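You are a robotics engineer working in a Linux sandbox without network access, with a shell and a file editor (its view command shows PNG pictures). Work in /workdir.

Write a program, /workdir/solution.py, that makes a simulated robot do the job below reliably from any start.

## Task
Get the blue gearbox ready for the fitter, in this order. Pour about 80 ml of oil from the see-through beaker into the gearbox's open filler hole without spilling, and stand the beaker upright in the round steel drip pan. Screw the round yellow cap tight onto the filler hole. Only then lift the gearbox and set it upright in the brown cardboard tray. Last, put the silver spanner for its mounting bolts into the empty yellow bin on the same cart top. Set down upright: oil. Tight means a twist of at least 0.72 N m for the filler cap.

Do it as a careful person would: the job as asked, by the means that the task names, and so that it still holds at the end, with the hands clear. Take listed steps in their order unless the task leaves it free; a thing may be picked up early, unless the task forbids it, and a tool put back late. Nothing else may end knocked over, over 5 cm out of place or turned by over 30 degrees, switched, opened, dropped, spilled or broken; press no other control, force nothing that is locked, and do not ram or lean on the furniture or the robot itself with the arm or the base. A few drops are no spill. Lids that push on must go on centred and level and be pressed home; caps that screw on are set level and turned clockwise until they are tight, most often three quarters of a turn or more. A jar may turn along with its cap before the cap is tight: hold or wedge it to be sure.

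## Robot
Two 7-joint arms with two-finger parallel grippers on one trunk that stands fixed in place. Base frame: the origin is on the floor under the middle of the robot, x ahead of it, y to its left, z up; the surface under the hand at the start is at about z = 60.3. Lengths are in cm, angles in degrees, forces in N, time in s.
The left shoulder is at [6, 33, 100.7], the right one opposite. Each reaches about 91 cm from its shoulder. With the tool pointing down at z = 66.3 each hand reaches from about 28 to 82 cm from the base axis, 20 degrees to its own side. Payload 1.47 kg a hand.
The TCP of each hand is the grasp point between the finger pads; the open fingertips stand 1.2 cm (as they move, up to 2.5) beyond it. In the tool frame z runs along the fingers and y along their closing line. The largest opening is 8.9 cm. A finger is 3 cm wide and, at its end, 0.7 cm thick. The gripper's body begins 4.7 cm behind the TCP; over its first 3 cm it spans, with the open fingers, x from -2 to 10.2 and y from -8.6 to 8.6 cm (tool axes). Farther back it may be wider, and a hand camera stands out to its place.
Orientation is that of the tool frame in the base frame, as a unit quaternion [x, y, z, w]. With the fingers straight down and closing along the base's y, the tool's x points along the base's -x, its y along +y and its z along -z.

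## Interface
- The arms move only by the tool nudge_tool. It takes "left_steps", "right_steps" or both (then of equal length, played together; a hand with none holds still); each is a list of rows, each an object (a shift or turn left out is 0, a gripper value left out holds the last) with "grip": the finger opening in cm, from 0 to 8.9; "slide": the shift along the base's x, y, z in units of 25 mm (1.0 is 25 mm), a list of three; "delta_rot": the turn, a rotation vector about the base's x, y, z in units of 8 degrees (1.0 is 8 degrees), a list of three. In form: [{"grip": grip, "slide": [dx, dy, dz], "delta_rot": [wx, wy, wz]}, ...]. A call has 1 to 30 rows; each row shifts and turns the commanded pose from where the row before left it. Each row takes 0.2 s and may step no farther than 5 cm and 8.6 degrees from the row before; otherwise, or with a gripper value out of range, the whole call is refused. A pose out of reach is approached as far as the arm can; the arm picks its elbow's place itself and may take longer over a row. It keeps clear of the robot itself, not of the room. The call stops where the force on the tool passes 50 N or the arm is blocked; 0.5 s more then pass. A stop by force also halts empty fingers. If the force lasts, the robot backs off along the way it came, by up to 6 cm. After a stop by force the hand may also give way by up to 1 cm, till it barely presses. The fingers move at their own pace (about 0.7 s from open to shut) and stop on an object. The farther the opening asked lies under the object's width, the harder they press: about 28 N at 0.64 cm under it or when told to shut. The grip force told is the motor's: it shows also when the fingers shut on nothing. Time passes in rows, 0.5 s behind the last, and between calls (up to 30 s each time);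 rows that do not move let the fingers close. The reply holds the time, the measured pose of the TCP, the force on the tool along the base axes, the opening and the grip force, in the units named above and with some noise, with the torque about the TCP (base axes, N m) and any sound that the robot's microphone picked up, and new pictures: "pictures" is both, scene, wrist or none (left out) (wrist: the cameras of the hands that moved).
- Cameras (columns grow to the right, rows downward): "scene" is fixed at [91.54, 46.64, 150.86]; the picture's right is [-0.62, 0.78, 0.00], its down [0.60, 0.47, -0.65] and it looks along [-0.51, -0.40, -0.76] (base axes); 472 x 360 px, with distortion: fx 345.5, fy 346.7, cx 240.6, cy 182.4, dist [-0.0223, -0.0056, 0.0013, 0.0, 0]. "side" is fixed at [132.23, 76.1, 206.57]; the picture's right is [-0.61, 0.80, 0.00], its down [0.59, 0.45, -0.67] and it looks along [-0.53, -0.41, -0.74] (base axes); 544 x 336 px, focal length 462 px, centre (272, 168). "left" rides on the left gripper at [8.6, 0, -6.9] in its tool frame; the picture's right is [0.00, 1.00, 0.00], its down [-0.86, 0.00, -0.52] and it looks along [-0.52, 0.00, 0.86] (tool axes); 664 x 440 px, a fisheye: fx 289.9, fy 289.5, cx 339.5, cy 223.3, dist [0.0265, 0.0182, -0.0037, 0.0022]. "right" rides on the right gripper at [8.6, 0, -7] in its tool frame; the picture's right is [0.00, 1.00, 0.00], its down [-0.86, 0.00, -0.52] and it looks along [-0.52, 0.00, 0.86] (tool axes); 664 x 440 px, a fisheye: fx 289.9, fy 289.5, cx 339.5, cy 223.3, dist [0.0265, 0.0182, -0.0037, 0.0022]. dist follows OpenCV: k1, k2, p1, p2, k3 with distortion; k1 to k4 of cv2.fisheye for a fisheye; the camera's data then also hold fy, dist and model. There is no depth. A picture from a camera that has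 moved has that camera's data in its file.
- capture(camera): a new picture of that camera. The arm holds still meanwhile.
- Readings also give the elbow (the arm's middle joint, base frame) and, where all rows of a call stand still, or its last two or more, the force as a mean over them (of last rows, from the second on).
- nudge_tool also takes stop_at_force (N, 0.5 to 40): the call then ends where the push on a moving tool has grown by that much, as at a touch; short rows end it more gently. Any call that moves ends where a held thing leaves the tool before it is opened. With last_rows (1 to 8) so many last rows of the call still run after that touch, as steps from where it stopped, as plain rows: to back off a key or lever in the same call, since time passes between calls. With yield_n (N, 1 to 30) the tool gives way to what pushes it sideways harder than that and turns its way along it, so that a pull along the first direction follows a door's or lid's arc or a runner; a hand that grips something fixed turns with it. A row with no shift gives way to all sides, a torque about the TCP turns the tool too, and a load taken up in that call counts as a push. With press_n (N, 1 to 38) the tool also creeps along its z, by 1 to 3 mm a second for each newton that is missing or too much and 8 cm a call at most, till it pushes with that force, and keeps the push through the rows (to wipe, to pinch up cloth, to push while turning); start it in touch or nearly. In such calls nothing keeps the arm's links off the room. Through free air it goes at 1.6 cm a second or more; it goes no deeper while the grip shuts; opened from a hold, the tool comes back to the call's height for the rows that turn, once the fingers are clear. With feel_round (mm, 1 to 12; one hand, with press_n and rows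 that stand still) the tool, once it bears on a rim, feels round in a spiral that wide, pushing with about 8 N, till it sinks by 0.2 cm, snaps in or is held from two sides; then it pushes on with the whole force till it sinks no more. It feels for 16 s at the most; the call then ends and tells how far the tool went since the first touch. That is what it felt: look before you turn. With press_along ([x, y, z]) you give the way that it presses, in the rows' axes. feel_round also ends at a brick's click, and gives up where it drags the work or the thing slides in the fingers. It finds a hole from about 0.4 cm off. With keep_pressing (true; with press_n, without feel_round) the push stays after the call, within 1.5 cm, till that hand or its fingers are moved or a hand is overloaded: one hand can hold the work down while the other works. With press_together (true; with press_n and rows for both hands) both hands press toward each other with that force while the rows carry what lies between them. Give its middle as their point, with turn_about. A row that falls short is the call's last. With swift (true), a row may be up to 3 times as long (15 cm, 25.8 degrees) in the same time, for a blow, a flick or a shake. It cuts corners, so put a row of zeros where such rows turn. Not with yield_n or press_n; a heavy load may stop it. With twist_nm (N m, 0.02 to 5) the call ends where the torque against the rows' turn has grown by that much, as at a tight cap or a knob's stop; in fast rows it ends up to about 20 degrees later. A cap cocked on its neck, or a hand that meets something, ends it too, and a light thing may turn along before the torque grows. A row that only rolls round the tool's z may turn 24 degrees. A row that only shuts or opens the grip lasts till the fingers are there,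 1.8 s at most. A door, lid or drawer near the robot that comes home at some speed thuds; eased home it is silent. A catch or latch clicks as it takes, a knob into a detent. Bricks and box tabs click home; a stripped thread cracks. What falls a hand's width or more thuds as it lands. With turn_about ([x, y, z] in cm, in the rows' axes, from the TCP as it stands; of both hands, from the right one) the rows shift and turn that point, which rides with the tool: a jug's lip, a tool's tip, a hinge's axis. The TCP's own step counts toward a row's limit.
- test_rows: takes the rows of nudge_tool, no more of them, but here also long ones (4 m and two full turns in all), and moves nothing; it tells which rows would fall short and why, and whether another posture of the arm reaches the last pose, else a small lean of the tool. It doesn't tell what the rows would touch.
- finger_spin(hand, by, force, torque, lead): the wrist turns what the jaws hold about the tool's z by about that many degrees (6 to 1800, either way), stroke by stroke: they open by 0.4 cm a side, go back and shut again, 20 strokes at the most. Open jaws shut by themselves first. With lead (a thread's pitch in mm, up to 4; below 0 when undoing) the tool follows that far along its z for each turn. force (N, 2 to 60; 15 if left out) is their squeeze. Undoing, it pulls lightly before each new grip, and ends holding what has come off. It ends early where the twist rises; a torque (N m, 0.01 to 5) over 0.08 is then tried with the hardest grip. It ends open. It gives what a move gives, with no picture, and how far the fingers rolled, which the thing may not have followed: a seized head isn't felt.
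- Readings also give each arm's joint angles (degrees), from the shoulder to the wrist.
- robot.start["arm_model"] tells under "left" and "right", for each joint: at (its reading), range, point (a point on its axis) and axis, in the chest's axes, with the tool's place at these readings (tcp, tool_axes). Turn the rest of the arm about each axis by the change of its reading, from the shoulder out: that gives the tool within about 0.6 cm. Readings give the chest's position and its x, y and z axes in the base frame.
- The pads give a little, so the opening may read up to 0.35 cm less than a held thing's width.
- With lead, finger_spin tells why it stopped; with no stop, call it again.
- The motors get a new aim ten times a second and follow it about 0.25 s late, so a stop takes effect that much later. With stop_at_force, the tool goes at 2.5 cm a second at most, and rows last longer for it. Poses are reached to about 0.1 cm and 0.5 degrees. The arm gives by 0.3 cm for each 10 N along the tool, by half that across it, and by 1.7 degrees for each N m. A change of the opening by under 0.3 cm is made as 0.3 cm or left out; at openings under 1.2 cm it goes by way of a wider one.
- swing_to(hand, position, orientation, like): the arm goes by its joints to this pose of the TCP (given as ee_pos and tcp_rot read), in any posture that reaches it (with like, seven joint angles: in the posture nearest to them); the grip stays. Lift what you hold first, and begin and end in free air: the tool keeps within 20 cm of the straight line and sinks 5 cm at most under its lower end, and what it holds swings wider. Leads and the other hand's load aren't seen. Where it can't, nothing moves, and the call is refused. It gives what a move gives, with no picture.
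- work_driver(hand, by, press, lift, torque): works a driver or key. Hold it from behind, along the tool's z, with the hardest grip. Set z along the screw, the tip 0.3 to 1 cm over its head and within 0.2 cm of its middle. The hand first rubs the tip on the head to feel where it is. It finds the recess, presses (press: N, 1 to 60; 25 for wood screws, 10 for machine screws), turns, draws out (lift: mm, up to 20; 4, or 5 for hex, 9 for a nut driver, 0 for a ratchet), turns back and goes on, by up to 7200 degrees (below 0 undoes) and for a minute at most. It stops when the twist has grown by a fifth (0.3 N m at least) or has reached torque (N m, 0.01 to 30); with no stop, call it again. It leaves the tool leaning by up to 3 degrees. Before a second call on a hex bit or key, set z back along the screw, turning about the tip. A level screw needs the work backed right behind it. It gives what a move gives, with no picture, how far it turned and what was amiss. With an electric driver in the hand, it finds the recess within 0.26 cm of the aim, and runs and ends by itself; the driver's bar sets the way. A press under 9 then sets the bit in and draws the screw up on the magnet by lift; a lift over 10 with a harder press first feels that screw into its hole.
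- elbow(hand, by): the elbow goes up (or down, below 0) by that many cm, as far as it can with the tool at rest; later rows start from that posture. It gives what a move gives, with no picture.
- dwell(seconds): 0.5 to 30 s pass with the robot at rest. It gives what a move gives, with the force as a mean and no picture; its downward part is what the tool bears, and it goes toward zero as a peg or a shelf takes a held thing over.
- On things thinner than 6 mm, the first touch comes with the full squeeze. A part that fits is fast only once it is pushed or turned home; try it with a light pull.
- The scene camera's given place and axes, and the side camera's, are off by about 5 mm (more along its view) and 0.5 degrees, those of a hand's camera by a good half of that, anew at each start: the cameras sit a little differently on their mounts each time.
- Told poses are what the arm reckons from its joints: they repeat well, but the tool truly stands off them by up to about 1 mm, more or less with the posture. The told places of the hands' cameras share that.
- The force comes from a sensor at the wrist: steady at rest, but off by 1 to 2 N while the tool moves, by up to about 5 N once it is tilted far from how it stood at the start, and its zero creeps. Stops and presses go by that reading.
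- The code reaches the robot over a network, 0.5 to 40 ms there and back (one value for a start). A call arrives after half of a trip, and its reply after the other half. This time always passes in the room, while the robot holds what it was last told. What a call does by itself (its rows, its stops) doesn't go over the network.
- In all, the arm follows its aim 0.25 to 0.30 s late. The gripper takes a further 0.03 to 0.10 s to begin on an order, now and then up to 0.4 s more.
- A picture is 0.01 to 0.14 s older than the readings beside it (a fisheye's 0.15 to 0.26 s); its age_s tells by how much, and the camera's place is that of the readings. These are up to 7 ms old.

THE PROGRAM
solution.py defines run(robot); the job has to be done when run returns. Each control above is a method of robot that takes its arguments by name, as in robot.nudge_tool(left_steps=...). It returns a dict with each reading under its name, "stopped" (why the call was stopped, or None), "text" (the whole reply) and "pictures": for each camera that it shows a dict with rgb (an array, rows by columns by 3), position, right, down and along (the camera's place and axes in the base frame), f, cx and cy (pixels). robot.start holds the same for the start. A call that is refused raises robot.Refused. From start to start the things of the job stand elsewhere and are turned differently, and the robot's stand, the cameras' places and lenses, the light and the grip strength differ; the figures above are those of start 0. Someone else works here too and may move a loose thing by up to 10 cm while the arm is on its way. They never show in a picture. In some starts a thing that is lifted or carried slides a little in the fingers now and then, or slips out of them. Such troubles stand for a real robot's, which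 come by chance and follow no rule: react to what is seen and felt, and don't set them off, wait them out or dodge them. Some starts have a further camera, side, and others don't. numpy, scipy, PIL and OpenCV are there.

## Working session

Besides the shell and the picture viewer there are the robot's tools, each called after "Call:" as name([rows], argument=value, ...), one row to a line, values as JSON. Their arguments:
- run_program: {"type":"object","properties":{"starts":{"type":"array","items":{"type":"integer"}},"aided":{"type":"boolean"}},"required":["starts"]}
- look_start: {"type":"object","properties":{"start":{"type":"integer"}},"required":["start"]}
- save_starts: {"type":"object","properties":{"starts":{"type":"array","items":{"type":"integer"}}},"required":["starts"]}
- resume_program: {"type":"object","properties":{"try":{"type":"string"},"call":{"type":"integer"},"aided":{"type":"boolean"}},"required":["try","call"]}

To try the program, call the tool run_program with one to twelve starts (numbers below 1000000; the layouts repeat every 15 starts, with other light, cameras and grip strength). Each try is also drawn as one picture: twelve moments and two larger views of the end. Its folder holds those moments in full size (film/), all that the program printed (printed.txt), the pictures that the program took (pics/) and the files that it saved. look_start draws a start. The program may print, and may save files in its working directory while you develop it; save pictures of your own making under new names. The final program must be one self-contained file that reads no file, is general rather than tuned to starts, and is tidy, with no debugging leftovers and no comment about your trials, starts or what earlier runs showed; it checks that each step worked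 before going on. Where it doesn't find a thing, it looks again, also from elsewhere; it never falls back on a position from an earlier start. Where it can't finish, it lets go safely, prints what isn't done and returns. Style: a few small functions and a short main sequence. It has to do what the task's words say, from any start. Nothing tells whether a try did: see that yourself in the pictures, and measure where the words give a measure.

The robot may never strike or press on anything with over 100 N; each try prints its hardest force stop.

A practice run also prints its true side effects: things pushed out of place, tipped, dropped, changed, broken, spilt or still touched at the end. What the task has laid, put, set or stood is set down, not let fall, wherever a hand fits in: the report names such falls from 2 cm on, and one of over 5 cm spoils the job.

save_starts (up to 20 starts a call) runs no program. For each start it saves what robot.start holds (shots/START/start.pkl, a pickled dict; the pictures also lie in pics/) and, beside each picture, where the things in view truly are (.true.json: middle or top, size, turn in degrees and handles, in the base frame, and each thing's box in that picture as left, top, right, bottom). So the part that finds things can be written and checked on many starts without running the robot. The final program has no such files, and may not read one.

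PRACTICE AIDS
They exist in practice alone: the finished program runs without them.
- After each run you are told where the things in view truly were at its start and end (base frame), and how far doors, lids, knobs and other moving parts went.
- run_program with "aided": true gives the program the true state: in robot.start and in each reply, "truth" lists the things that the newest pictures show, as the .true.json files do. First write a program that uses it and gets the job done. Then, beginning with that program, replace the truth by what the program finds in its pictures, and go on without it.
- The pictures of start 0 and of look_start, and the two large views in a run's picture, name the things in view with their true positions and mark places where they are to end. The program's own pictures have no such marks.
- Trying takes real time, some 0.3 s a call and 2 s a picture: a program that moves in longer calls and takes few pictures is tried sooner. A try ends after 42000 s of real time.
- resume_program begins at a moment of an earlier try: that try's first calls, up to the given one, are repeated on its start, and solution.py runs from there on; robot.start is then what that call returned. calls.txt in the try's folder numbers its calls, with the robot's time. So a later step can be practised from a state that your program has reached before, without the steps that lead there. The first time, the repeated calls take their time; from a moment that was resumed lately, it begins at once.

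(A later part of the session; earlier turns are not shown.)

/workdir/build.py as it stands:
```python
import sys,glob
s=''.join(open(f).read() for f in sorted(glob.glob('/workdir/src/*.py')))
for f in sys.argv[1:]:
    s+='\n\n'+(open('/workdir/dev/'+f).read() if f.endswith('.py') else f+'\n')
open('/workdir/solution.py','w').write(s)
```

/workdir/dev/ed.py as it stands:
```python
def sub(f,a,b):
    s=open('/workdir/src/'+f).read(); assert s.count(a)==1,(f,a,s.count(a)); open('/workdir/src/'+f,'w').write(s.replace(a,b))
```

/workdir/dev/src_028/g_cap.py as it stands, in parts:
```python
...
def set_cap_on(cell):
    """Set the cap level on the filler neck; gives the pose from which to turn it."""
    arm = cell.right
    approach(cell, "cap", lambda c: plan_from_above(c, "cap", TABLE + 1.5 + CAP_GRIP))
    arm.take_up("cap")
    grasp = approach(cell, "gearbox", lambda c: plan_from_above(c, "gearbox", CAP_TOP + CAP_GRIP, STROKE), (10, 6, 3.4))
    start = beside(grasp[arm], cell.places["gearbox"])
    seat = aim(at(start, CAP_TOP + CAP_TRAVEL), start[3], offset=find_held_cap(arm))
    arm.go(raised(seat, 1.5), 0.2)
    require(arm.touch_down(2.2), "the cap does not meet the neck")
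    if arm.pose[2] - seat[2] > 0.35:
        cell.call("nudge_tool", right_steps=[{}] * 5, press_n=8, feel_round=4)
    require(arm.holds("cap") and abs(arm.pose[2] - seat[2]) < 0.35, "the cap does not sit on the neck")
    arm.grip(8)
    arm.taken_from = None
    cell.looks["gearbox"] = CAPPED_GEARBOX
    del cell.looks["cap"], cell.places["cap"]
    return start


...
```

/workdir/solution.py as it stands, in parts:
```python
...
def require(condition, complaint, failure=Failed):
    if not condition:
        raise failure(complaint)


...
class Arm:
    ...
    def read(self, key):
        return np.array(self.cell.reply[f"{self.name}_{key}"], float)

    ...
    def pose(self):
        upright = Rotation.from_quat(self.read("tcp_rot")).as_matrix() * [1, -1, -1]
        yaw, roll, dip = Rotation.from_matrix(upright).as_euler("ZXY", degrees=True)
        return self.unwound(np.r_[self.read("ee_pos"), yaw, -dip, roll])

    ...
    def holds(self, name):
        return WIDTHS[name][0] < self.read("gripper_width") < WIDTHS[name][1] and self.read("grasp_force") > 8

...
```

```bash
cd /workdir && cat src/d_robot.py src/e_look.py
```

```text
# ---------------------------------------------------------------- the robot

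def effort(paths):
    """The rows that it takes, at full pace, to get to each point along paths that are played together."""
    steps = np.diff(paths, axis=1)
    rows = np.maximum(np.linalg.norm(steps[..., :3], axis=-1) / 3, np.linalg.norm(steps[..., 3:], axis=-1) / 5)
    return np.r_[0, np.cumsum(rows.max(0) + 1e-6)]


def rows_along(poses):
    turns = Rotation.from_matrix(axes(poses[1:]) @ np.swapaxes(axes(poses[:-1]), -1, -2)).as_rotvec(degrees=True)
    return [{"slide": (slide / 2.5).tolist(), "delta_rot": (spin / 8).tolist()}
            for slide, spin in zip(np.diff(poses[:, :3], axis=0), turns)]


class Linkage:
    """An arm's seven joints. Its methods work on many postures at once."""

    def __init__(self, model, chest):
        self.points = np.array([*model["point"], model["tcp"]]) + chest
        self.rest, self.ways, self.limits = (np.array(model[key], float) for key in ("at", "axis", "range"))
        self.tool = np.array(model["tool_axes"]).T

    def links(self, joints):
        """The points of the joints and the tool, the joints' axes, and the tool's axes."""
        spin, points, ways = np.eye(3), [self.points[0] + 0 * joints[:, :3]], []
        for way, link, angle in zip(self.ways, np.diff(self.points, axis=0), (joints - self.rest).T):
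            spin = spin @ Rotation.from_rotvec(way * angle[:, None], degrees=True).as_matrix()
            ways.append(spin @ way)
            points.append(points[-1] + spin @ link)
        return np.stack(points, 1), np.stack(ways, 1), spin @ self.tool

    def reach(self, joints, poses, rounds):
        """The postures that come of moving to these poses with the least joint motion, and how far they miss."""
        for _ in range(rounds):
            points, ways, tool = self.links(joints)
            miss = np.c_[(poses[:, :3] - points[:, -1]) / 100,
                         Rotation.from_matrix(axes(poses) @ np.swapaxes(tool, 1, 2)).as_rotvec()]
            effect = np.concatenate([np.cross(ways, points[:, -1:] - points[:, :-1]) / 100, ways], -1)
            step = (effect @ np.linalg.solve(np.swapaxes(effect, 1, 2) @ effect + 1e-4 * np.eye(6), miss[..., None]))[..., 0]
            joints = joints + np.degrees(step) / np.maximum(abs(step).max(1, keepdims=True) / 0.4, 1)
        return joints, 100 * np.linalg.norm(miss, axis=1)

    def leeway(self, joints):
        return np.minimum(joints - self.limits[:, 0], self.limits[:, 1] - joints).min(1)

    def strength(self, joints):
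        """The load that the shoulder can bear at the tool, beside the arm's own weight."""
        points, ways, _ = self.links(joints)
        elbow, wrist, tool = abs(np.cross(points[:, [3, 4, 7]] - points[:, 1:2], ways[:, 1:2])[..., 2]).T / 100
        return (SHOULDER_TORQUE - 37.6 * elbow - 33.9 * wrist) / np.maximum(tool, 0.3) - 6.2


class Arm:
    """One arm with its gripper and camera."""

    def __init__(self, cell, name, side):
        self.cell, self.name, self.side = cell, name, side
        self.shoulder = np.array(cell.reply["chest position"]) + [6, 33 * side, 0]
        self.linkage = Linkage(cell.reply["arm_model"][name], cell.reply["chest position"])
        self.parked = aim(np.array([38, 50 * side, 100]), 0)
        self.mount = np.zeros(6)
        self.taken_from = None       # where the hand took up what it holds

    def read(self, key):
        return np.array(self.cell.reply[f"{self.name}_{key}"], float)

    def bearing(self, pose):
        return np.degrees(np.arctan2(pose[..., 1] - self.shoulder[1], pose[..., 0] - self.shoulder[0]))

    def unwound(self, pose):
        """The same pose, with its yaw within the wrist's range."""
        return aim(pose[:3], self.bearing(pose) + self.twist(pose), *pose[4:])

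    @property
    def pose(self):
        upright = Rotation.from_quat(self.read("tcp_rot")).as_matrix() * [1, -1, -1]
        yaw, roll, dip = Rotation.from_matrix(upright).as_euler("ZXY", degrees=True)
        return self.unwound(np.r_[self.read("ee_pos"), yaw, -dip, roll])

    def spare_reach(self, poses):
        x, y, z = np.moveaxis(((self.shoulder - poses[..., :3])[..., None, :] @ axes(poses))[..., 0, :], -1, 0)
        return 64.9 - np.hypot(z + 24.7, np.hypot(x, y) - 7.6)

    def twist(self, poses):
        """How far the hand faces to the left of the arm's own direction."""
        return wrap(poses[..., 3] - self.bearing(poses))

    def strain(self, poses):
        """The cost of poses for which the arm is nearly stretched, folded or wound up, or its wrist straight."""
        spare = np.array([self.spare_reach(poses), self.spare_reach(cruising(poses))])
        twist = abs(self.twist(poses))
        other_arm = np.linalg.norm((wrist(poses) - self.shoulder * [1, -1, 1])[..., :2], axis=-1)
        return (2 * tight(spare.min(0) - 0.5) + 2 * tight(46 - spare.max(0)) + 15 * tight(160 - twist)
                + 15 * tight(np.maximum(twist - 7, 4 * (FLAT - poses[..., 4]))) + 4 * tight(other_arm - 21))

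    def crosses(self, start, end):
        """Whether a flat hand would pass the arm's own direction, where the wrist can flip over."""
        return (self.twist(start) * self.twist(end) < 0) & (np.minimum(start[..., 4], end[..., 4]) > FLAT)

    def path_to(self, pose):
        """The straight way to a pose, bent where it would pass too far from the shoulder or too near."""
        path = np.linspace(self.pose, self.unwound(pose), 40)
        spare = self.spare_reach(path)
        allowed = np.clip(spare, min(3, spare[0], spare[-1]), max(42, spare[0], spare[-1]))
        return shifted(path, ahead(self.bearing(path), spare - allowed))

    def go(self, pose, pace=1.0):
        self.cell.go({self: pose}, pace)

    def rise(self, pace=1.0):
        """Go straight up to cruising height; where the robot's own body bars that, on toward the arm's side."""
        if self.pose[2] < CRUISE - 0.5:
            require(not self.cell.play({self: self.path_to(cruising(self.pose))}, pace), "the hand does not come free")
        if self.pose[2] < CRUISE - 1.2:
            self.go(shifted(cruising(self.pose), [3, 8 * self.side, 0]), pace)

    def travel(self, pose, pace=1.0):
        """Go to above a pose, over everything that stands on the cart."""
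        self.rise(pace)
        if self.crosses(self.pose, pose):
            bearing = -15 * self.side
            self.go(aim(self.shoulder + ahead(bearing, 55, 3), bearing, self.pose[4]), pace)
        self.go(cruising(pose), pace)

    def plain_posture(self, poses):
        return stack(-self.side * self.bearing(poses), 10, 0, 110, 0, 55, self.side * self.twist(poses))

    def swing(self, pose, posture=None):
        """Take up a pose with an empty hand, in the arm's plain posture unless another is given."""
        self.rise()
        posture = self.plain_posture(pose) if posture is None else posture
        try:
            self.cell.call("swing_to", hand=self.name, position=pose[:3].tolist(), like=posture.tolist(),
                           orientation=Rotation.from_matrix(axes(pose)).as_quat().tolist())
        except Failed:
            self.go(pose)

    def park(self):
        if np.linalg.norm(self.pose - self.parked) > 3:
            self.swing(self.parked)

    def grip(self, width):
        if abs(self.read("gripper_width") - width) > 0.2:
            self.cell.call("nudge_tool", **{f"{self.name}_steps": [{"grip": float(width)}]})

    def holds(self, name):
        return WIDTHS[name][0] < self.read("gripper_width") < WIDTHS[name][1] and self.read("grasp_force") > 8

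    def touch_down(self, depth, force=3):
        """Sink slowly by up to `depth`; tells whether the hand or its load has touched something."""
        return self.cell.play({self: self.path_to(raised(self.pose, -depth))}, 0.05, stop_at_force=force)

    def take_up(self, name):
        """Close the fingers on a thing and lift it off."""
        self.grip(0)
        require(self.holds(name), f"the fingers have not closed on the {name}")
        self.taken_from = self.pose
        self.go(raised(self.pose, 2), 0.2)
        require(self.holds(name), f"the {name} has slipped out")

    def set_down(self, pose, opening, clear, force=3, slack=2.0):
        """Lower the load to within `slack` of a pose, feeling the way from the height `clear` on, and leave it."""
        self.go(raised(pose, clear), GENTLE)
        touched = self.cell.play({self: self.path_to(raised(pose, 1))}, 0.2, stop_at_force=force + 2)
        require(touched or self.touch_down(2.5, force), "there is nothing to set the load on")
        require(self.pose[2] - pose[2] < slack, "something is in the way of the load")
        self.grip(opening)
        self.taken_from = None
        self.go(raised(self.pose, 5), 0.3)
        self.rise()

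    def let_go(self):
        """Put back what the hand has taken up, and open it."""
        opening = min(self.read("gripper_width") + 2.5, OPEN)
        if self.taken_from is not None and any(map(self.holds, WIDTHS)):
            self.travel(self.taken_from, GENTLE)
            self.set_down(self.taken_from, opening, clear=8, slack=8)
        self.taken_from = None
        self.grip(opening)

    def look(self):
        self.cell.call("dwell", seconds=0.5)
        return View(self.cell.robot.capture(camera=self.name)["pictures"][self.name], self.mount)


class Cell:
    """The robot and what it knows of the things on the cart."""

    def __init__(self, robot):
        self.robot, self.reply = robot, robot.start
        self.arms = self.left, self.right = Arm(self, "left", 1), Arm(self, "right", -1)
        self.looks = dict(LOOKS)             # of the things that are still to be handled
        self.places = dict.fromkeys(LOOKS)
        self.oil_at_start = None

    def call(self, tool, **arguments):
        try:
            self.reply = getattr(self.robot, tool)(**arguments)
        except self.robot.Refused as refusal:
            raise Failed(f"{tool} was refused: {refusal}") from None

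    def play(self, paths, pace, **options):
        """Move hands along their paths together, easing in and out; tells whether the motion was stopped."""
        rows = effort(np.array(list(paths.values()))) / pace
        calls = int(np.ceil(rows[-1] / 30))
        t = np.linspace(0, 1, int(np.ceil(rows[-1] / calls)) + 1)
        for i in range(calls):
            marks = (i + t * t * (3 - 2 * t)) / calls * rows[-1]
            steps = {f"{arm.name}_steps": rows_along(stack(*(np.interp(marks, rows, column) for column in path.T)))
                     for arm, path in paths.items()}
            self.call("nudge_tool", **steps, **options)
            if self.reply["stopped"]:
                return True
        return False

    def follow(self, paths, pace=1.0, **options):
        require(not self.play(paths, pace, **options), f"a move was stopped: {self.reply['stopped']}")
        for arm, path in paths.items():
            miss = arm.pose - path[-1]
            require(np.linalg.norm(miss[:3]) < 1.2 and abs(wrap(miss[3:])).max() < 3,
                    f"the {arm.name} arm fell short of its aim")

    def go(self, poses, pace=1.0, **options):
        self.follow({arm: arm.path_to(pose) for arm, pose in poses.items()}, pace, **options)

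    def inside(self, point, name):
        return clearance(point[None], SOLIDS[name], self.places[name]) < 0

    def room(self, points, skip=()):
        """The least distance of each set of points from the things on the cart and from the robot's beam."""
        gaps = [np.max([clearance(points, SOLIDS[name], place, within) for within in {False, name in HOLLOW}], 0)
                for name, place in self.places.items() if place is not None and name not in skip]
        return np.min([*gaps, clearance(points, ROBOT_BEAM)], 0)


# ---------------------------------------------------------------- finding things

CART = (20, -38), (92, 50)
VIEWPOINTS = np.array([[(47, 27, 95, 0, 0, 0), (47, -19, 95, 0, 0, 0)],
                       [(64, 22, 92, 0, 28, 0), (64, -14, 92, 0, 28, 0)],
                       [(42, 30, 87, -70, 10, 0), (42, -22, 87, 70, 10, 0)],
                       [(62, 30, 87, -70, 10, 0), (62, -14, 87, 70, 10, 0)]], float)


def around(place, distance=12):
    return place[:2] - distance, place[:2] + distance


def survey(cell, needed):
    """Find the things on the cart, from further viewpoints as long as a needed one is missing."""
    for arm, pose in zip(cell.arms, VIEWPOINTS[0]):
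        arm.grip(OPEN)
        arm.swing(pose)
    views, missing = [arm.look() for arm in cell.arms], set(cell.looks)
    for poses in VIEWPOINTS[1:]:
        cell.go(dict(zip(cell.arms, poses)))
        views += [arm.look() for arm in cell.arms]
        for name in list(missing):
            area = CART if name in needed or cell.places[name] is None else around(cell.places[name])
            place, sureness = find(views, cell.looks[name], *area)
            if sureness > cell.looks[name].sure:
                cell.places[name] = place
                missing.remove(name)
        if missing.isdisjoint(needed):
            break
    cell.go({arm: arm.parked for arm in cell.arms})
    require(missing.isdisjoint(needed), "not found: " + ", ".join(missing.intersection(needed)))


def relocate(cell, name, views, lift=0.0):
    """Find a thing anew around its last place; tells whether it has moved."""
    last = cell.places[name]
    place, sureness = find(views, cell.looks[name], *around(last), lift)
    moved = np.hypot(*(place - last)[:2]) > 1.5 or abs(wrap(place[2] - last[2])) > 6
    require(sureness > (0.8 if moved else 0.6) * cell.looks[name].sure, f"the {name} is out of sight")
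    cell.places[name] = place
    return moved


def in_place(cell, name, views, slack=1.0):
    """Whether a thing shows where it is expected; if so, its place is made exact."""
    place, share = refine(views, cell.looks[name], cell.places[name])
    if share < 0.22 or np.hypot(*(place - cell.places[name])[:2]) > slack:
        return False
    cell.places[name] = place
    return True


def approach(cell, name, plan, heights=(10, 5, 0), pace=1.0):
    """Lower hands to the poses that plan(cell) gives in a thing's own axes, starting afresh if it has moved."""
    for _ in range(4):
        poses = plan(cell)
        lift = CRUISE - min(pose[2] for pose in poses.values())
        for arm, pose in poses.items():
            arm.travel(beside(pose, cell.places[name], lift), pace)
        if relocate(cell, name, [arm.look() for arm in poses]):
            continue
        for height in heights:
            paths = {arm: arm.path_to(beside(pose, cell.places[name], height)) for arm, pose in poses.items()}
            if cell.play(paths, 0.25, stop_at_force=5) or not in_place(cell, name, [arm.look() for arm in poses]):
                break
        else:
            cell.go({arm: beside(pose, cell.places[name], heights[-1]) for arm, pose in poses.items()}, 0.1)
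            return poses
    raise Failed(f"the hands do not get to the {name}")


def calibrate_cameras(cell):
    """Measure how each camera sits on its hand, from views of the gearbox from all sides."""
    def model(values):
        return np.concatenate([HOLE, SHOULDER]) + [at(values, 0), np.zeros(3)], values[2:]

    for arm in cell.arms:
        views = []
        for yaw, height, *offset in ((-110, 18, 0, 0), (-110, 6, 0, 0), (-10, 6, -5, 4), (70, 6, 0, 0),
                                     (110, 18, -5, -5)):
            hole = at(cell.places["gearbox"], NECK_TOP)
            bearing = arm.bearing(hole)
            arm.go(aim(hole + turn(bearing) @ [*offset, height], bearing + yaw))
            views.append(arm.look())
            if len(views) == 1:
                relocate(cell, "gearbox", views)
        arm.park()
        guesses = stack(*cell.places["gearbox"][:2], *grid(*[np.linspace(-0.6, 0.6, 4)] * 2), 0, 0, 0, 0)
        fits = [fit_outline(views, model, guess, [1, 1, 0.5, 0.5, 0.5, 0.3, 0.3, 0.3], (16, 10, 5, 3, 2))
                for guess in guesses]
        values, shares = max(fits, key=lambda fit: fit[1].mean())
        require(shares.min() > 0.6, f"the {arm.name} camera's views of the gearbox do not agree")
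        arm.mount = values[2:]
```

```bash
cd /workdir && cat src/f_oil.py src/j_main.py
```

```text
# ---------------------------------------------------------------- the oil

DOSE = 80                            # ml
CLING = 11                           # ml: oil is thick, so this much more stays in the beaker than its lean allows
BEAKER_TILT = 45                     # of the hand that holds the beaker upright; its camera looks into it
RIM_IN_HAND = np.array([0.5, 0, 2.8]) @ frame(0, BEAKER_TILT)
RIM = np.concatenate([ring(3.37, 0, count=48), ring(RIM_RADIUS, 0, count=48)])


def bore(depth):
    """The beaker's inner radius at a depth below its rim."""
    return 3.4 - depth / 30


def volume_below(depth, lean=0.0):
    """What the beaker holds below a level that meets its lower wall at this depth, when it leans."""
    depths = np.linspace(depth, BEAKER_HEIGHT - 0.3, 200)
    chord = np.clip((bore(0) - (depths - depth) / np.tan(np.radians(lean) + 1e-9)) / bore(depths), -1, 1)
    return np.mean(bore(depths) ** 2 * (np.arccos(chord) - chord * np.sqrt(1 - chord ** 2))) * np.ptp(depths)


def lean_keeping(volume):
    """The lean at which the beaker keeps just this volume."""
    return brentq(lambda lean: volume_below(0, lean) - max(volume, 1), 0, 89.9)


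class HeldBeaker:
    """How the beaker sits in the hand: the middle of its rim, and the hand's tilt at which it stands upright."""

    def __init__(self, arm):
        self.arm, self.rim, self.tilt = arm, RIM_IN_HAND, BEAKER_TILT

    def placed(self, outline, rim, tilt):
        """An outline, given from the middle of the rim, in the base frame."""
        hand = axes(self.arm.pose)
        middle = self.arm.pose[:3] + rim @ hand.T
        return outline @ frame(0, tilt) @ hand.T + np.stack([middle, 0 * middle], -2)[..., None, :, :]

    def find_rim(self, view):
        shifts = stack(*grid(np.arange(-0.8, 1.5, 0.1), np.arange(-0.3, 0.31, 0.1), np.arange(-2.5, 0.7, 0.08)))
        rims = RIM_IN_HAND + shifts @ frame(0, BEAKER_TILT)
        contrast = np.linalg.norm(view.contrast(self.placed(RIM[::2], rims, self.tilt)), axis=-1)
        self.rim, shares = fit_outline([view], lambda rim: (self.placed(RIM, rim, self.tilt), None),
                                       rims[np.minimum(contrast, 0.1).mean(-1).argmax()], 1, (3, 2))
        require(shares[0] > 0.4 and np.linalg.norm(self.rim - RIM_IN_HAND) < 1.3, "the beaker has slid in the hand")

    def measure(self):
        """The oil in the upright beaker. Its dark edge shows the level's depth, and how the beaker leans."""
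        def level(x, y, depth):
            return self.placed(ring(bore(depth), -depth, x, y, count=48), self.rim, self.arm.pose[4])

        self.arm.cell.call("dwell", seconds=2)
        view = self.arm.look()
        guesses = np.array(grid(np.arange(-1.5, 1.51, 0.1), np.arange(-0.3, 0.31, 0.1), np.arange(2, 11.5, 0.1)))
        for _ in range(2):
            self.find_rim(view)
            darker = np.sqrt(np.maximum(view.contrast(level(*guesses))[..., 0], 0)).mean(-1)
            (x, _, depth), shares = fit_outline([view], lambda values: (level(*values), None),
                                                guesses[:, darker.argmax()], 1, (2, 2))
            require(shares[0] > 0.7, "the oil's level does not show")
            self.tilt = self.arm.pose[4] - np.degrees(x / depth)
        return volume_below(depth)

    def standing(self, place, floor, yaw):
        """The hand's pose when the beaker stands on a floor."""
        return aim(at(place, TABLE + floor + BEAKER_HEIGHT), yaw, self.tilt, 0, self.rim)

    def pouring(self, hole, yaw, lean):
        """Hand poses that keep the beaker's lip over the filler hole, as low as the housing allows."""
        slope = np.tan(np.radians(np.maximum(lean, 0.1)))
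        height = np.minimum(0.6 + np.maximum(2.7 / slope, BODY_RADIUS / slope - 3.4),
                            1.5 + (BEAKER_HEIGHT + 0.5) * np.cos(np.radians(lean)))
        lip = self.rim + RIM_RADIUS * frame(0, self.tilt)[0]
        return aim(at(hole, NECK_TOP + height) - ahead(yaw, 0.3), yaw, self.tilt - lean, 0, lip)


def plan_beaker_grasp(cell, name="beaker"):
    """The pose in which the left hand holds the upright beaker where the named thing stands."""
    grasps = HeldBeaker(cell.left).standing(np.zeros(2), 0, np.arange(0, 360, 5))
    poses = beside(grasps, cell.places[name])
    room = cell.room(carried(hand_shape(OPEN), poses), skip=["beaker", "pan"])
    cost = tight(room) + 2 * cell.left.strain(poses)
    return {cell.left: grasps[cheapest(cost, "hold the beaker")]}


def plan_pour(cell):
    """The hand's pose, in the gearbox's axes, from which the beaker is leant over the filler hole."""
    leans = np.array([0, 25, 35, 45, 55, 65, 80])
    pours = HeldBeaker(cell.left).pouring(np.zeros(2), np.arange(0, 360, 5)[:, None], leans)
    poses = beside(pours, cell.places["gearbox"])
    wall = ring(3.4, np.array([0, -3, -6, -9, -12]), count=12)[..., 0, :].reshape(-1, 3)
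    points = carried(np.concatenate([hand_shape(7), wall @ frame(0, BEAKER_TILT) + RIM_IN_HAND]), poses)
    room = np.minimum(cell.room(points, skip=["beaker", "gearbox"]),
                      clearance(points, FEET_AND_BOSS + SHAFTS, cell.places["gearbox"]))
    return {cell.left: pours[cheapest((tight(room) + cell.left.strain(poses)).max(1), "pour")][0]}


def bring_beaker(cell, name, plan):
    """Carry the beaker to above its planned pose at a thing, after a look from where it does not hide that."""
    arm = cell.left
    for _ in range(4):
        grasp = plan(cell)[arm]
        pose = cruising(beside(grasp, cell.places[name]))
        lookouts = aim(at(cell.places[name], pose[2]) + ahead(pose[3] + np.arange(90, 271, 15), 24), *pose[3:])
        arm.travel(lookouts[(arm.strain(lookouts) + arm.crosses(lookouts, pose)).argmin()], GENTLE)
        if not relocate(cell, name, [arm.look()]):
            return arm.travel(beside(grasp, cell.places[name]), GENTLE)
    raise Failed(f"the beaker does not get to the {name}")


def pour(cell, beaker, volume, amount):
    """Pour an amount of the beaker's volume into the filler hole below its lip."""
    def lean_to(lean, pace):
        poses = beaker.pouring(cell.places["gearbox"], yaw, np.linspace(beaker.tilt - arm.pose[4], lean, 40)[1:])
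        cell.follow({arm: np.array([arm.pose, *poses])}, pace)

    arm, yaw, brink = cell.left, cell.left.pose[3], lean_keeping(volume) - 8
    try:
        lean_to(brink, GENTLE)
        view = arm.look()
        beaker.find_rim(view)
        require(in_place(cell, "gearbox", [view]), "the gearbox has moved")
        lean_to(lean_keeping(volume - amount - CLING), 0.12)
        cell.call("dwell", seconds=6)
        lean_to(brink, 0.4)
    finally:
        lean_to(0, GENTLE)


def stand_beaker(cell, beaker):
    """Stand the held beaker in the middle of the pan."""
    arm = cell.left
    bring_beaker(cell, "pan", lambda c: plan_beaker_grasp(c, "pan"))
    beaker.measure()
    arm.set_down(beaker.standing(cell.places["pan"], FLOOR, arm.pose[3]), OPEN, clear=8)
    cell.places["beaker"] = cell.places["pan"]
    views = [arm.look()]
    relocate(cell, "beaker", views, FLOOR)
    relocate(cell, "pan", views)
    require(np.hypot(*(cell.places["beaker"] - cell.places["pan"])[:2]) < 2.8, "the beaker is not in the pan")
    del cell.looks["beaker"], cell.looks["pan"]


def pour_oil(cell):
    arm, beaker = cell.left, HeldBeaker(cell.left)
    arm.grip(OPEN)
    approach(cell, "beaker", plan_beaker_grasp)
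    arm.take_up("beaker")
    bring_beaker(cell, "gearbox", plan_pour)
    for _ in range(6):
        volume = beaker.measure()
        cell.oil_at_start = cell.oil_at_start or volume
        lacking = DOSE - (cell.oil_at_start - volume)
        if lacking < 6:
            return stand_beaker(cell, beaker)
        pour(cell, beaker, volume, lacking - 1)
    raise Failed("the oil does not flow as it should")


# ---------------------------------------------------------------- the job

STEPS = [("set up the cameras", calibrate_cameras, ["gearbox", "beaker", "pan", "bin", "tray"]),
         ("pour the oil and stand the beaker in the pan", pour_oil, ["gearbox", "beaker", "pan"]),
         ("screw the cap on", fit_cap, ["gearbox", "cap"]),
         ("tighten the cap", tighten_cap, ["gearbox"]),
         ("set the gearbox in the tray", pack_gearbox, ["gearbox", "tray"]),
         ("put the spanner into the bin", stow_spanner, ["bin"])]


def get_clear(cell):
    """Put back what the hands hold and move them out of the way."""
    for action in (Arm.let_go, Arm.rise, Arm.park):
        for arm in sorted(cell.arms, key=lambda arm: -arm.pose[2]):
            action(arm)


def attempt(cell, what, step, needed=()):
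    """Get clear, look afresh for the needed things and do a step; where that fails, begin again."""
    for _ in range(8):
        try:
            get_clear(cell)
            if needed:
                survey(cell, needed)
            step(cell)
            return True
        except Failed as failure:
            print(f"Could not {what}: {failure}")
    return False


def run(robot):
    cell, steps = Cell(robot), list(STEPS)
    while steps and attempt(cell, *steps[0]):
        steps.pop(0)
    attempt(cell, "get the hands clear", get_clear)
    print("Not done: " + "; ".join(what for what, _, _ in steps) if steps else "The job is done.")
```

```bash
cd /workdir && cat src/h_carry.py src/i_spanner.py
```

```text
# ---------------------------------------------------------------- the gearbox

WEIGHT = 21.5                        # N: too much for one hand, so one takes the cap and the other a shaft
OPENINGS = OPEN, 3.8                 # of the hand at the cap and of the hand at the shaft
CAP_SHARE = 0.58                     # of the weight
STAND_OFF = 3.6                      # hands come down and leave this far behind their grips
LOW, OVER_WALL, ALOFT = 2.5, 7, 19   # lifts above the cart
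ELBOW_OUT = [-15, 45, 25, -25, 0, -25, 0]     # spares the shoulder
FOOTPRINT = np.concatenate([oblong(TABLE, 8.4, 5, 1.5)[:, 0], ring(BODY_RADIUS, TABLE)[:, 0],
                            stack([10.5, 12.6, 0, 0], [0, 0, 8, 11], TABLE + 3.7)])


def carrying_grasps():
    """Poses in the gearbox's axes: on the cap, on a shaft, and the cost of each pair of them."""
    caps = aim(np.array([0, 0, CAP_TOP]), *grid(np.arange(0, 360, 10), [0, 20, 40, 55]))
    shaft, tilt, roll = grid([0, 90], [-44, -32, -18, 34, 45, 56, 66], np.arange(-48, 49, 12))
    shafts = aim(ahead(shaft, np.where(shaft, 8.6, 10.9), TABLE + 5.6), shaft + 180 * (tilt > 0), tilt, roll, (0, 0, 0.7))
    cap_hands, shaft_hands = (carried(hand_shape(width), poses) for width, poses in zip(OPENINGS, (caps, shafts)))
    apart = np.array([[cdist(a, b).min() for b in shaft_hands] for a in cap_hands])
    return caps, shafts, 3 * tight(apart - 3.5) + 0.1 * tight(clearance(shaft_hands, HOUSING + FEET_AND_BOSS))


CAP_GRASPS, SHAFT_GRASPS, CROWDING = carrying_grasps()


def footprints(places):
    return FOOTPRINT @ np.swapaxes(turn(places[..., 2]), -1, -2) + at(places, 0)[..., None, :]


def tray_room(cell, places, within=True):
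    """The least distance of the gearbox from the tray's wall, seen from above."""
    return clearance(footprints(places) * [1, 1, 0] + [0, 0, TABLE], SOLIDS["tray"], cell.places["tray"], within)


def tray_spots(cell, yaw):
    """The two places in which the gearbox fits the tray, each turned the short way from this yaw."""
    yaws = yaw + wrap(cell.places["tray"][2] + np.array([0, 180]) - yaw)
    nearer = -0.7 * np.cos(np.radians(yaws))
    return at(cell.places["tray"][:2] + (turn(yaws) @ stack(nearer - 2.1, -2.7, 0)[..., None])[:, :2, 0], yaws)


def route(cell, here, there):
    """The gearbox's stations (x, y, yaw, lift) from one place to another: low, unless they come near the tray."""
    places = np.linspace(here, there, 2 + int(max(np.hypot(*(there - here)[:2]) / 4, abs(there - here)[2] / 10)))
    lift = OVER_WALL if tray_room(cell, places, within=False).min() < 3 else LOW
    floors = FLOOR * (tray_room(cell, places) > -2)
    return np.c_[[here, *places, there], [floors[0], *[lift] * len(places), floors[-1]]]


def rehearse(arm, grasps, stations):
    """For each grasp: the cost of a route to the arm, the arm's posture above its start, and its links on the way."""
    aloft = np.linspace([0, 0, 0, ALOFT], 0, 3, endpoint=False)
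    stations = np.concatenate([stations[0] + aloft, stations, stations[-1] + aloft[::-1]])
    poses = beside(grasps, stations[:, None], stations[:, 3:])
    joints, _ = arm.linkage.reach(arm.plain_posture(poses[-1]) + ELBOW_OUT, poses[-1], 20)
    cost, links = 0, []
    for pose in poses[::-1]:
        before, (joints, miss) = joints, arm.linkage.reach(joints, pose, 4)
        links.append(arm.linkage.links(joints)[0][:, 3:7])
        cost = np.maximum(cost, 10 * tight(arm.linkage.strength(joints) - WEIGHT / 2) + 20 * miss
                          + 20 * tight(arm.linkage.leeway(joints) - 10) + 20 * tight(68 - abs(joints[:, 3] - 90))
                          + 5 * tight(172 - abs(arm.twist(pose))) + 1.5 * (joints[:, 0] / 90) ** 2
                          + 4 * tight(clearance(links[-1], ROBOT_BEAM) - 6) + (abs(joints - before).max(1) / 25) ** 2)
    return cost + (grasps[:, 4] / 60) ** 2, joints, np.stack(links, 1)


def best_grips(cell, here, there):
    """The cost of a carry, and for the hand at the cap and the one at a shaft: its grasp and its first posture."""
    stations, best = route(cell, here, there), (np.inf, None)
    hands = carried(hand_shape(OPENINGS[1]), beside(SHAFT_GRASPS[:, None], stations, stations[:, 3]))
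    load = footprints(stations[1:]) + stack(0, 0, stations[1:, 3:])
    room = sum(tight(cell.room(points, skip=["gearbox"])).max(-1) for points in (hands, load)) / 2
    for upper, lower in (cell.arms, cell.arms[::-1]):
        cap_cost, cap_joints, cap_links = rehearse(upper, CAP_GRASPS, stations)
        shaft_cost, shaft_joints, shaft_links = rehearse(lower, SHAFT_GRASPS, stations)
        cost = cap_cost[:, None] + shaft_cost + room + CROWDING
        caps, shafts = np.unravel_index(cost.argsort(None)[:300], cost.shape)
        apart = np.linalg.norm(cap_links[caps, :, :, None] - shaft_links[shafts, :, None], axis=-1).min((1, 2, 3))
        cost = cost[caps, shafts] + 10 * tight(apart - 17)
        cap, shaft = caps[cost.argmin()], shafts[cost.argmin()]
        if cost.min() < best[0]:
            best = cost.min(), {upper: (CAP_GRASPS[cap], cap_joints[cap]), lower: (SHAFT_GRASPS[shaft], shaft_joints[shaft])}
    return best


def plan_carry(cell):
    """The next place for the gearbox: in the tray or, if it has to be turned far, first on the way there."""
    here = cell.places["gearbox"]
    goals = tray_spots(cell, here[2])
    plans = [(best_grips(cell, here, goal)[0], *goal) for goal in goals]
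    stages = [(at(here + way * (goal - here), goal[2] + swivel), goal)
              for goal in goals for way in (0.15, 0.4) for swivel in (-40, 0, 40)]
    for cost, *stage in sorted((best_grips(cell, stage, goal)[0], *stage) for stage, goal in stages):
        for hops in (1, 2):
            spot = here + (stage - here) / hops
            if cost + 4 * hops < min(plans)[0] and cell.room(footprints(spot), skip=["gearbox"]) > 3:
                plans.append((cost + hops * (2 + best_grips(cell, here, spot)[0] / 3), *spot))
    plans = np.array(plans)
    return plans[cheapest(plans[:, 0] / 2, "carry the gearbox")][1:]


def plan_grips(cell, goal):
    """Swing the hands to above their grips for a carry; gives their poses just behind these."""
    here = cell.places["gearbox"]
    cost, grips = best_grips(cell, here, goal)
    require(cost < 40, "there is no room to carry the gearbox")
    for (arm, (grasp, posture)), width in zip(grips.items(), OPENINGS):
        arm.grip(width)
        arm.swing(beside(backed_off(grasp, STAND_OFF), here, ALOFT), posture)
    return {arm: backed_off(grasp, STAND_OFF) for arm, (grasp, _) in grips.items()}


class HeldGearbox:
    """The gearbox between the hand at its cap and the hand at a shaft."""

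    def __init__(self, cell, grasps):
        self.cell, self.grasps = cell, grasps
        self.upper, self.lower = grasps
        self.unloaded = {arm: arm.read("force")[2] for arm in grasps}

    def station(self):
        """The gearbox's (x, y, yaw, lift), by where the hands are."""
        shaft, shaft_at_rest = complex(*(self.lower.pose - self.upper.pose)[:2]), complex(*self.grasps[self.lower][:2])
        lift = min(arm.pose[2] - grasp[2] for arm, grasp in self.grasps.items())
        return np.r_[self.upper.pose[:2], np.angle(shaft / shaft_at_rest, deg=True), lift]

    def held(self):
        return self.upper.holds("cap") and self.lower.holds("shaft")

    def loads(self):
        return np.array([self.unloaded[arm] - arm.read("force")[2] for arm in self.grasps])

    def move(self, stations, pace, **options):
        """Move on through these stations, evening out the hands' loads; tells whether the motion was stopped."""
        stations = np.array([self.station(), *stations])
        stations[:, 2] = np.unwrap(stations[:, 2], period=360)
        excess = self.loads() - self.loads().sum() * np.array([CAP_SHARE, 1 - CAP_SHARE])
        paths = {arm: beside(grasp, stations, stations[:, 3] - np.linspace(0, 0.025 * load, len(stations)))
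                 for (arm, grasp), load in zip(self.grasps.items(), excess)}
        return self.cell.play(paths, pace, **options)

    def haul(self, stations):
        """Lift the gearbox to the first of these stations and carry it to the last, making up for the arms' sag."""
        for leg in (stations[:1], stations[:1], *np.array_split(stations[1:], (len(stations) + 2) // 4)):
            require(not self.move(leg, GENTLE), f"the carry was stopped: {self.cell.reply['stopped']}")
            require(self.held(), "the gearbox has slipped")

    def land(self):
        """Lower the gearbox until the hands bear nothing; gives its station."""
        if self.upper.holds("cap"):
            self.move([[*self.station()[:3], FLOOR + 0.5]], 0.2, stop_at_force=6)
        else:
            self.lower.touch_down(self.lower.pose[2] - self.grasps[self.lower][2], force=15)
        for _ in range(15):
            self.cell.call("dwell", seconds=0.5)
            if self.loads().max() < 2:
                break
            self.cell.play({arm: arm.path_to(raised(arm.pose, -0.04 * load))
                            for arm, load in zip(self.grasps, self.loads())}, 0.1)
        return self.station()

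    def rescue(self, start, goal):
        """Bring a lifted gearbox back to its start or, if it has slipped and one end trails in the tray, on."""
        now = self.station()
        far_end = at(self.upper.pose - 0.7 * (self.lower.pose - self.upper.pose), TABLE)
        trails = not self.upper.holds("cap") and self.cell.inside(far_end, "tray")
        place = goal if trails else start
        if now[3] > 1:
            self.move(route(self.cell, now[:3], at(place, now[2] + wrap(place[2] - now[2])))[1:-1], GENTLE)
            self.land()


def carry_gearbox(cell, goal):
    """Carry the gearbox to a place with both hands."""
    grasps = approach(cell, "gearbox", lambda c: plan_grips(c, goal), (10, 4, 0))
    here = cell.places["gearbox"]
    grasps = {arm: backed_off(pose, -STAND_OFF) for arm, pose in grasps.items()}
    cell.go({arm: beside(grasp, here) for arm, grasp in grasps.items()}, 0.2, stop_at_force=8)
    cell.call("dwell", seconds=0.5)
    gearbox = HeldGearbox(cell, grasps)
    cell.call("nudge_tool", left_steps=[{"grip": 0}], right_steps=[{"grip": 0}])
    try:
        require(gearbox.held(), "the hands have missed the gearbox")
        gearbox.haul(route(cell, here, goal)[1:-1])
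        if tray_room(cell, goal) > 0:
            require(in_place(cell, "tray", [arm.look() for arm in grasps]), "the tray has moved")
        require(gearbox.land()[3] < FLOOR + 1, "something is in the way of the gearbox")
    except Failed:
        gearbox.rescue(here, goal)
        raise
    finally:
        cell.places["gearbox"] = gearbox.station()[:3]
        cell.call("nudge_tool", **{f"{arm.name}_steps": [{"grip": width}] for arm, width in zip(grasps, OPENINGS)})
        cell.play({arm: np.array([arm.pose, backed_off(arm.pose, STAND_OFF)]) for arm in grasps}, 0.2)
        cell.play({arm: np.array([arm.pose, raised(arm.pose, ALOFT)]) for arm in grasps}, GENTLE)


def pack_gearbox(cell):
    for _ in range(4):
        if tray_room(cell, cell.places["gearbox"]) > -0.3:
            del cell.looks["gearbox"], cell.looks["tray"]
            return
        goal = plan_carry(cell)
        carry_gearbox(cell, goal)
        views = [arm.look() for arm in cell.arms]
        relocate(cell, "gearbox", views)
        if tray_room(cell, goal) > 0:
            relocate(cell, "tray", views)
        for arm in cell.arms:
            arm.park()
    raise Failed("the gearbox does not get into the tray")


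# ---------------------------------------------------------------- the spanner

OVER_BIN = 15.5                      # the lift at which the spanner passes over the bin's wall
SPANNER_LIES = [(0, SPANNER_ON_EDGE)] + [(lean, spanner_looks(lean)) for lean in (0, -23, 23, -34, 34)]
CART_QUARTERS = stack(*grid([40, 66], [28, 2]), 0)


def look_down(arm, spot):
    """Two views of a spot from above."""
    yaws, views = arm.bearing(spot) + np.arange(-120, 121, 15)[:, None], []
    pairs = aim(at(spot, TABLE + 32) + ahead(yaws + [-31, 31], -11.7), yaws, 28)
    for viewpoint in pairs[(arm.strain(pairs) + abs(arm.twist(pairs)) / 100).max(1).argmin()]:
        arm.travel(viewpoint)
        arm.grip(OPEN)
        views.append(arm.look())
    return views


def find_spanner(cell):
    """Find the spanner, at its last place or elsewhere; gives its lean, for it may have fallen against a wall."""
    for spot in (cell.places["spanner"], cell.places["bin"], *CART_QUARTERS):
        if spot is None:
            continue
        views = look_down(cell.left, spot)
        fits = [(*find(views, looks, *around(spot, 16), FLOOR / 2), lean, looks) for lean, looks in SPANNER_LIES]
        place, sureness, lean, looks = max(fits, key=lambda fit: fit[1] - fit[3].sure)
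        if sureness > looks.sure:
            cell.looks["spanner"], cell.places["spanner"] = looks, place
            return lean
    raise Failed("the spanner is out of sight")


def spanner_cost(cell, poses, shape=hand_shape(4)):
    return tight(cell.room(carried(shape, poses), skip=["spanner"])) + cell.left.strain(poses)


def plan_spanner(cell, lean):
    """The cost of moving the spanner, the left hand's pose in its axes, and the pose for laying it in the bin."""
    ends, plans = stack(*grid([-SPANNER_END, SPANNER_END], [-1.6, 1.6], [0])), []
    for flip, tilt in zip(*grid([0, 180], [0, 12])):
        corner = (-1.5 if tilt else 0, 0, fingertip(4))
        grasp = aim(np.array([0, 0, spanner_middle(lean)]), flip, tilt + (-lean if flip else lean), 0, corner)
        x, y, yaw, roll = grid(np.arange(-4, 4.1), np.arange(-4, 4.1, 2), np.arange(0, 360, 15), [-24, -12, 0, 12, 24])
        pick = beside(grasp, cell.places["spanner"])
        drops = beside(aim(stack(x, y, TABLE + FLOOR), yaw, tilt, roll, corner), cell.places["bin"])
        cost = (spanner_cost(cell, pick) + tilt / 12 + abs(roll) / 40
                + spanner_cost(cell, drops, np.concatenate([hand_shape(4), ends @ frame(0, tilt) + corner]))
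                + abs(cell.left.twist(drops) - cell.left.twist(pick)) / 150)
        plans.append((cost.min(), grasp, drops[cost.argmin()]))
    return min(plans, key=lambda plan: plan[0])


def move_spanner(cell, lean):
    def plan(cell):
        cost, grasp, _ = plan_spanner(cell, lean)
        require(cost < 10, "there is no room to move the spanner", Cramped)
        return {arm: grasp}

    arm = cell.left
    approach(cell, "spanner", plan, heights=(10, 4, 1))
    drop = plan_spanner(cell, lean)[2]
    arm.touch_down(1.6)
    arm.go(raised(arm.pose, 0.1), 0.1)
    try:
        arm.take_up("spanner")
        arm.go(raised(arm.pose, drop[2] + OVER_BIN - arm.pose[2]))
        arm.go(raised(drop, OVER_BIN))
        require(in_place(cell, "bin", [arm.look()], slack=2), "the bin has moved")
        require(arm.holds("spanner"), "the spanner has slipped out")
        arm.set_down(drop, 3, clear=OVER_BIN, force=6, slack=3.5)
    finally:
        if not arm.holds("spanner"):
            cell.places["spanner"] = at(arm.pose, 0)


def way_into_the_open(cell):
    """The shift that takes the spanner clear of other things and toward the cart's middle."""
    place, shifts = cell.places["spanner"], ahead(np.arange(0, 360, 15), 10)
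    points = at(place, TABLE) + ahead(place[2], np.linspace(-SPANNER_END, SPANNER_END, 5)) + shifts[:, None]
    off_middle = np.linalg.norm(place[:2] + shifts[:, :2] - (48, 10), axis=1)
    return shifts[(10 * tight(cell.room(points, skip=["spanner"])) + off_middle / 10).argmin()]


def drag_spanner(cell, lean, shift):
    """Slide the spanner along under the fingertips."""
    def plan(cell):
        along, yaw, tilt = grid(np.arange(-6, 6.1, 3), np.arange(0, 360, 15), [-30, -20, 20, 34, 50])
        spots = stack(along, 0, spanner_middle(lean) + along * np.tan(np.radians(lean)) + 0.6)
        presses = aim(spots, yaw, tilt, 0, stack(-1.5 * np.sign(tilt), 0, fingertip(0)))
        poses = beside(presses, cell.places["spanner"])
        cost = (spanner_cost(cell, poses) + spanner_cost(cell, shifted(poses, shift))
                + abs(along + 6 * np.sign(lean)) / 3)
        return {arm: presses[cheapest(cost / 2, "reach the spanner")]}

    arm = cell.left
    approach(cell, "spanner", plan, heights=(10, 3))
    arm.grip(0)
    require(arm.touch_down(4.5), "the fingers do not meet the spanner")
    cell.play({arm: arm.path_to(shifted(arm.pose, shift))}, 0.2, press_n=6, press_along=[0, 0, -1])
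    cell.places["spanner"] = at(arm.pose, 0)


def stow_spanner(cell):
    for _ in range(5):
        lean = find_spanner(cell)
        middle = at(cell.places["spanner"], TABLE)
        inside = [cell.inside(middle + ahead(cell.places["spanner"][2], along), "bin") for along in (0, -8.5, 8.5)]
        if all(inside):
            return
        cell.left.grip(4)
        try:
            move_spanner(cell, lean)
        except Cramped:
            drag_spanner(cell, lean, at(cell.places["bin"], TABLE) - middle if inside[0] else way_into_the_open(cell))
    raise Failed("the spanner does not get into the bin")
```

```bash
cd /workdir && cat dev/ed.py && python3 - <<'E'
import sys
sys.path.insert(0,'dev')
from ed import sub
sub('g_cap.py','require(arm.holds("cap") and abs(arm.pose[2] - seat[2]) < 0.35, "the cap does not sit on the neck")','require(arm.holds("cap") and arm.pose[2] - seat[2] < 0.35, "the cap does not sit on the neck")')
E
grep -n "does not sit on the neck" src/g_cap.py; python3 build.py; wc -l solution.py; python3 -c "import ast;ast.parse(open('solution.py').read())"; tail -20 solution.py; cp -r src dev/src_035
```

```text
def sub(f,a,b):
    s=open('/workdir/src/'+f).read(); assert s.count(a)==1,(f,a,s.count(a)); open('/workdir/src/'+f,'w').write(s.replace(a,b))
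41:    require(arm.holds("cap") and arm.pose[2] - seat[2] < 0.35, "the cap does not sit on the neck")
1367 solution.py
def attempt(cell, what, step, needed=()):
    """Get clear, look afresh for the needed things and do a step; where that fails, begin again."""
    for _ in range(8):
        try:
            get_clear(cell)
            if needed:
                survey(cell, needed)
            step(cell)
            return True
        except Failed as failure:
            print(f"Could not {what}: {failure}")
    return False


def run(robot):
    cell, steps = Cell(robot), list(STEPS)
    while steps and attempt(cell, *steps[0]):
        steps.pop(0)
    attempt(cell, "get the hands clear", get_clear)
    print("Not done: " + "; ".join(what for what, _, _ in steps) if steps else "The job is done.")
```

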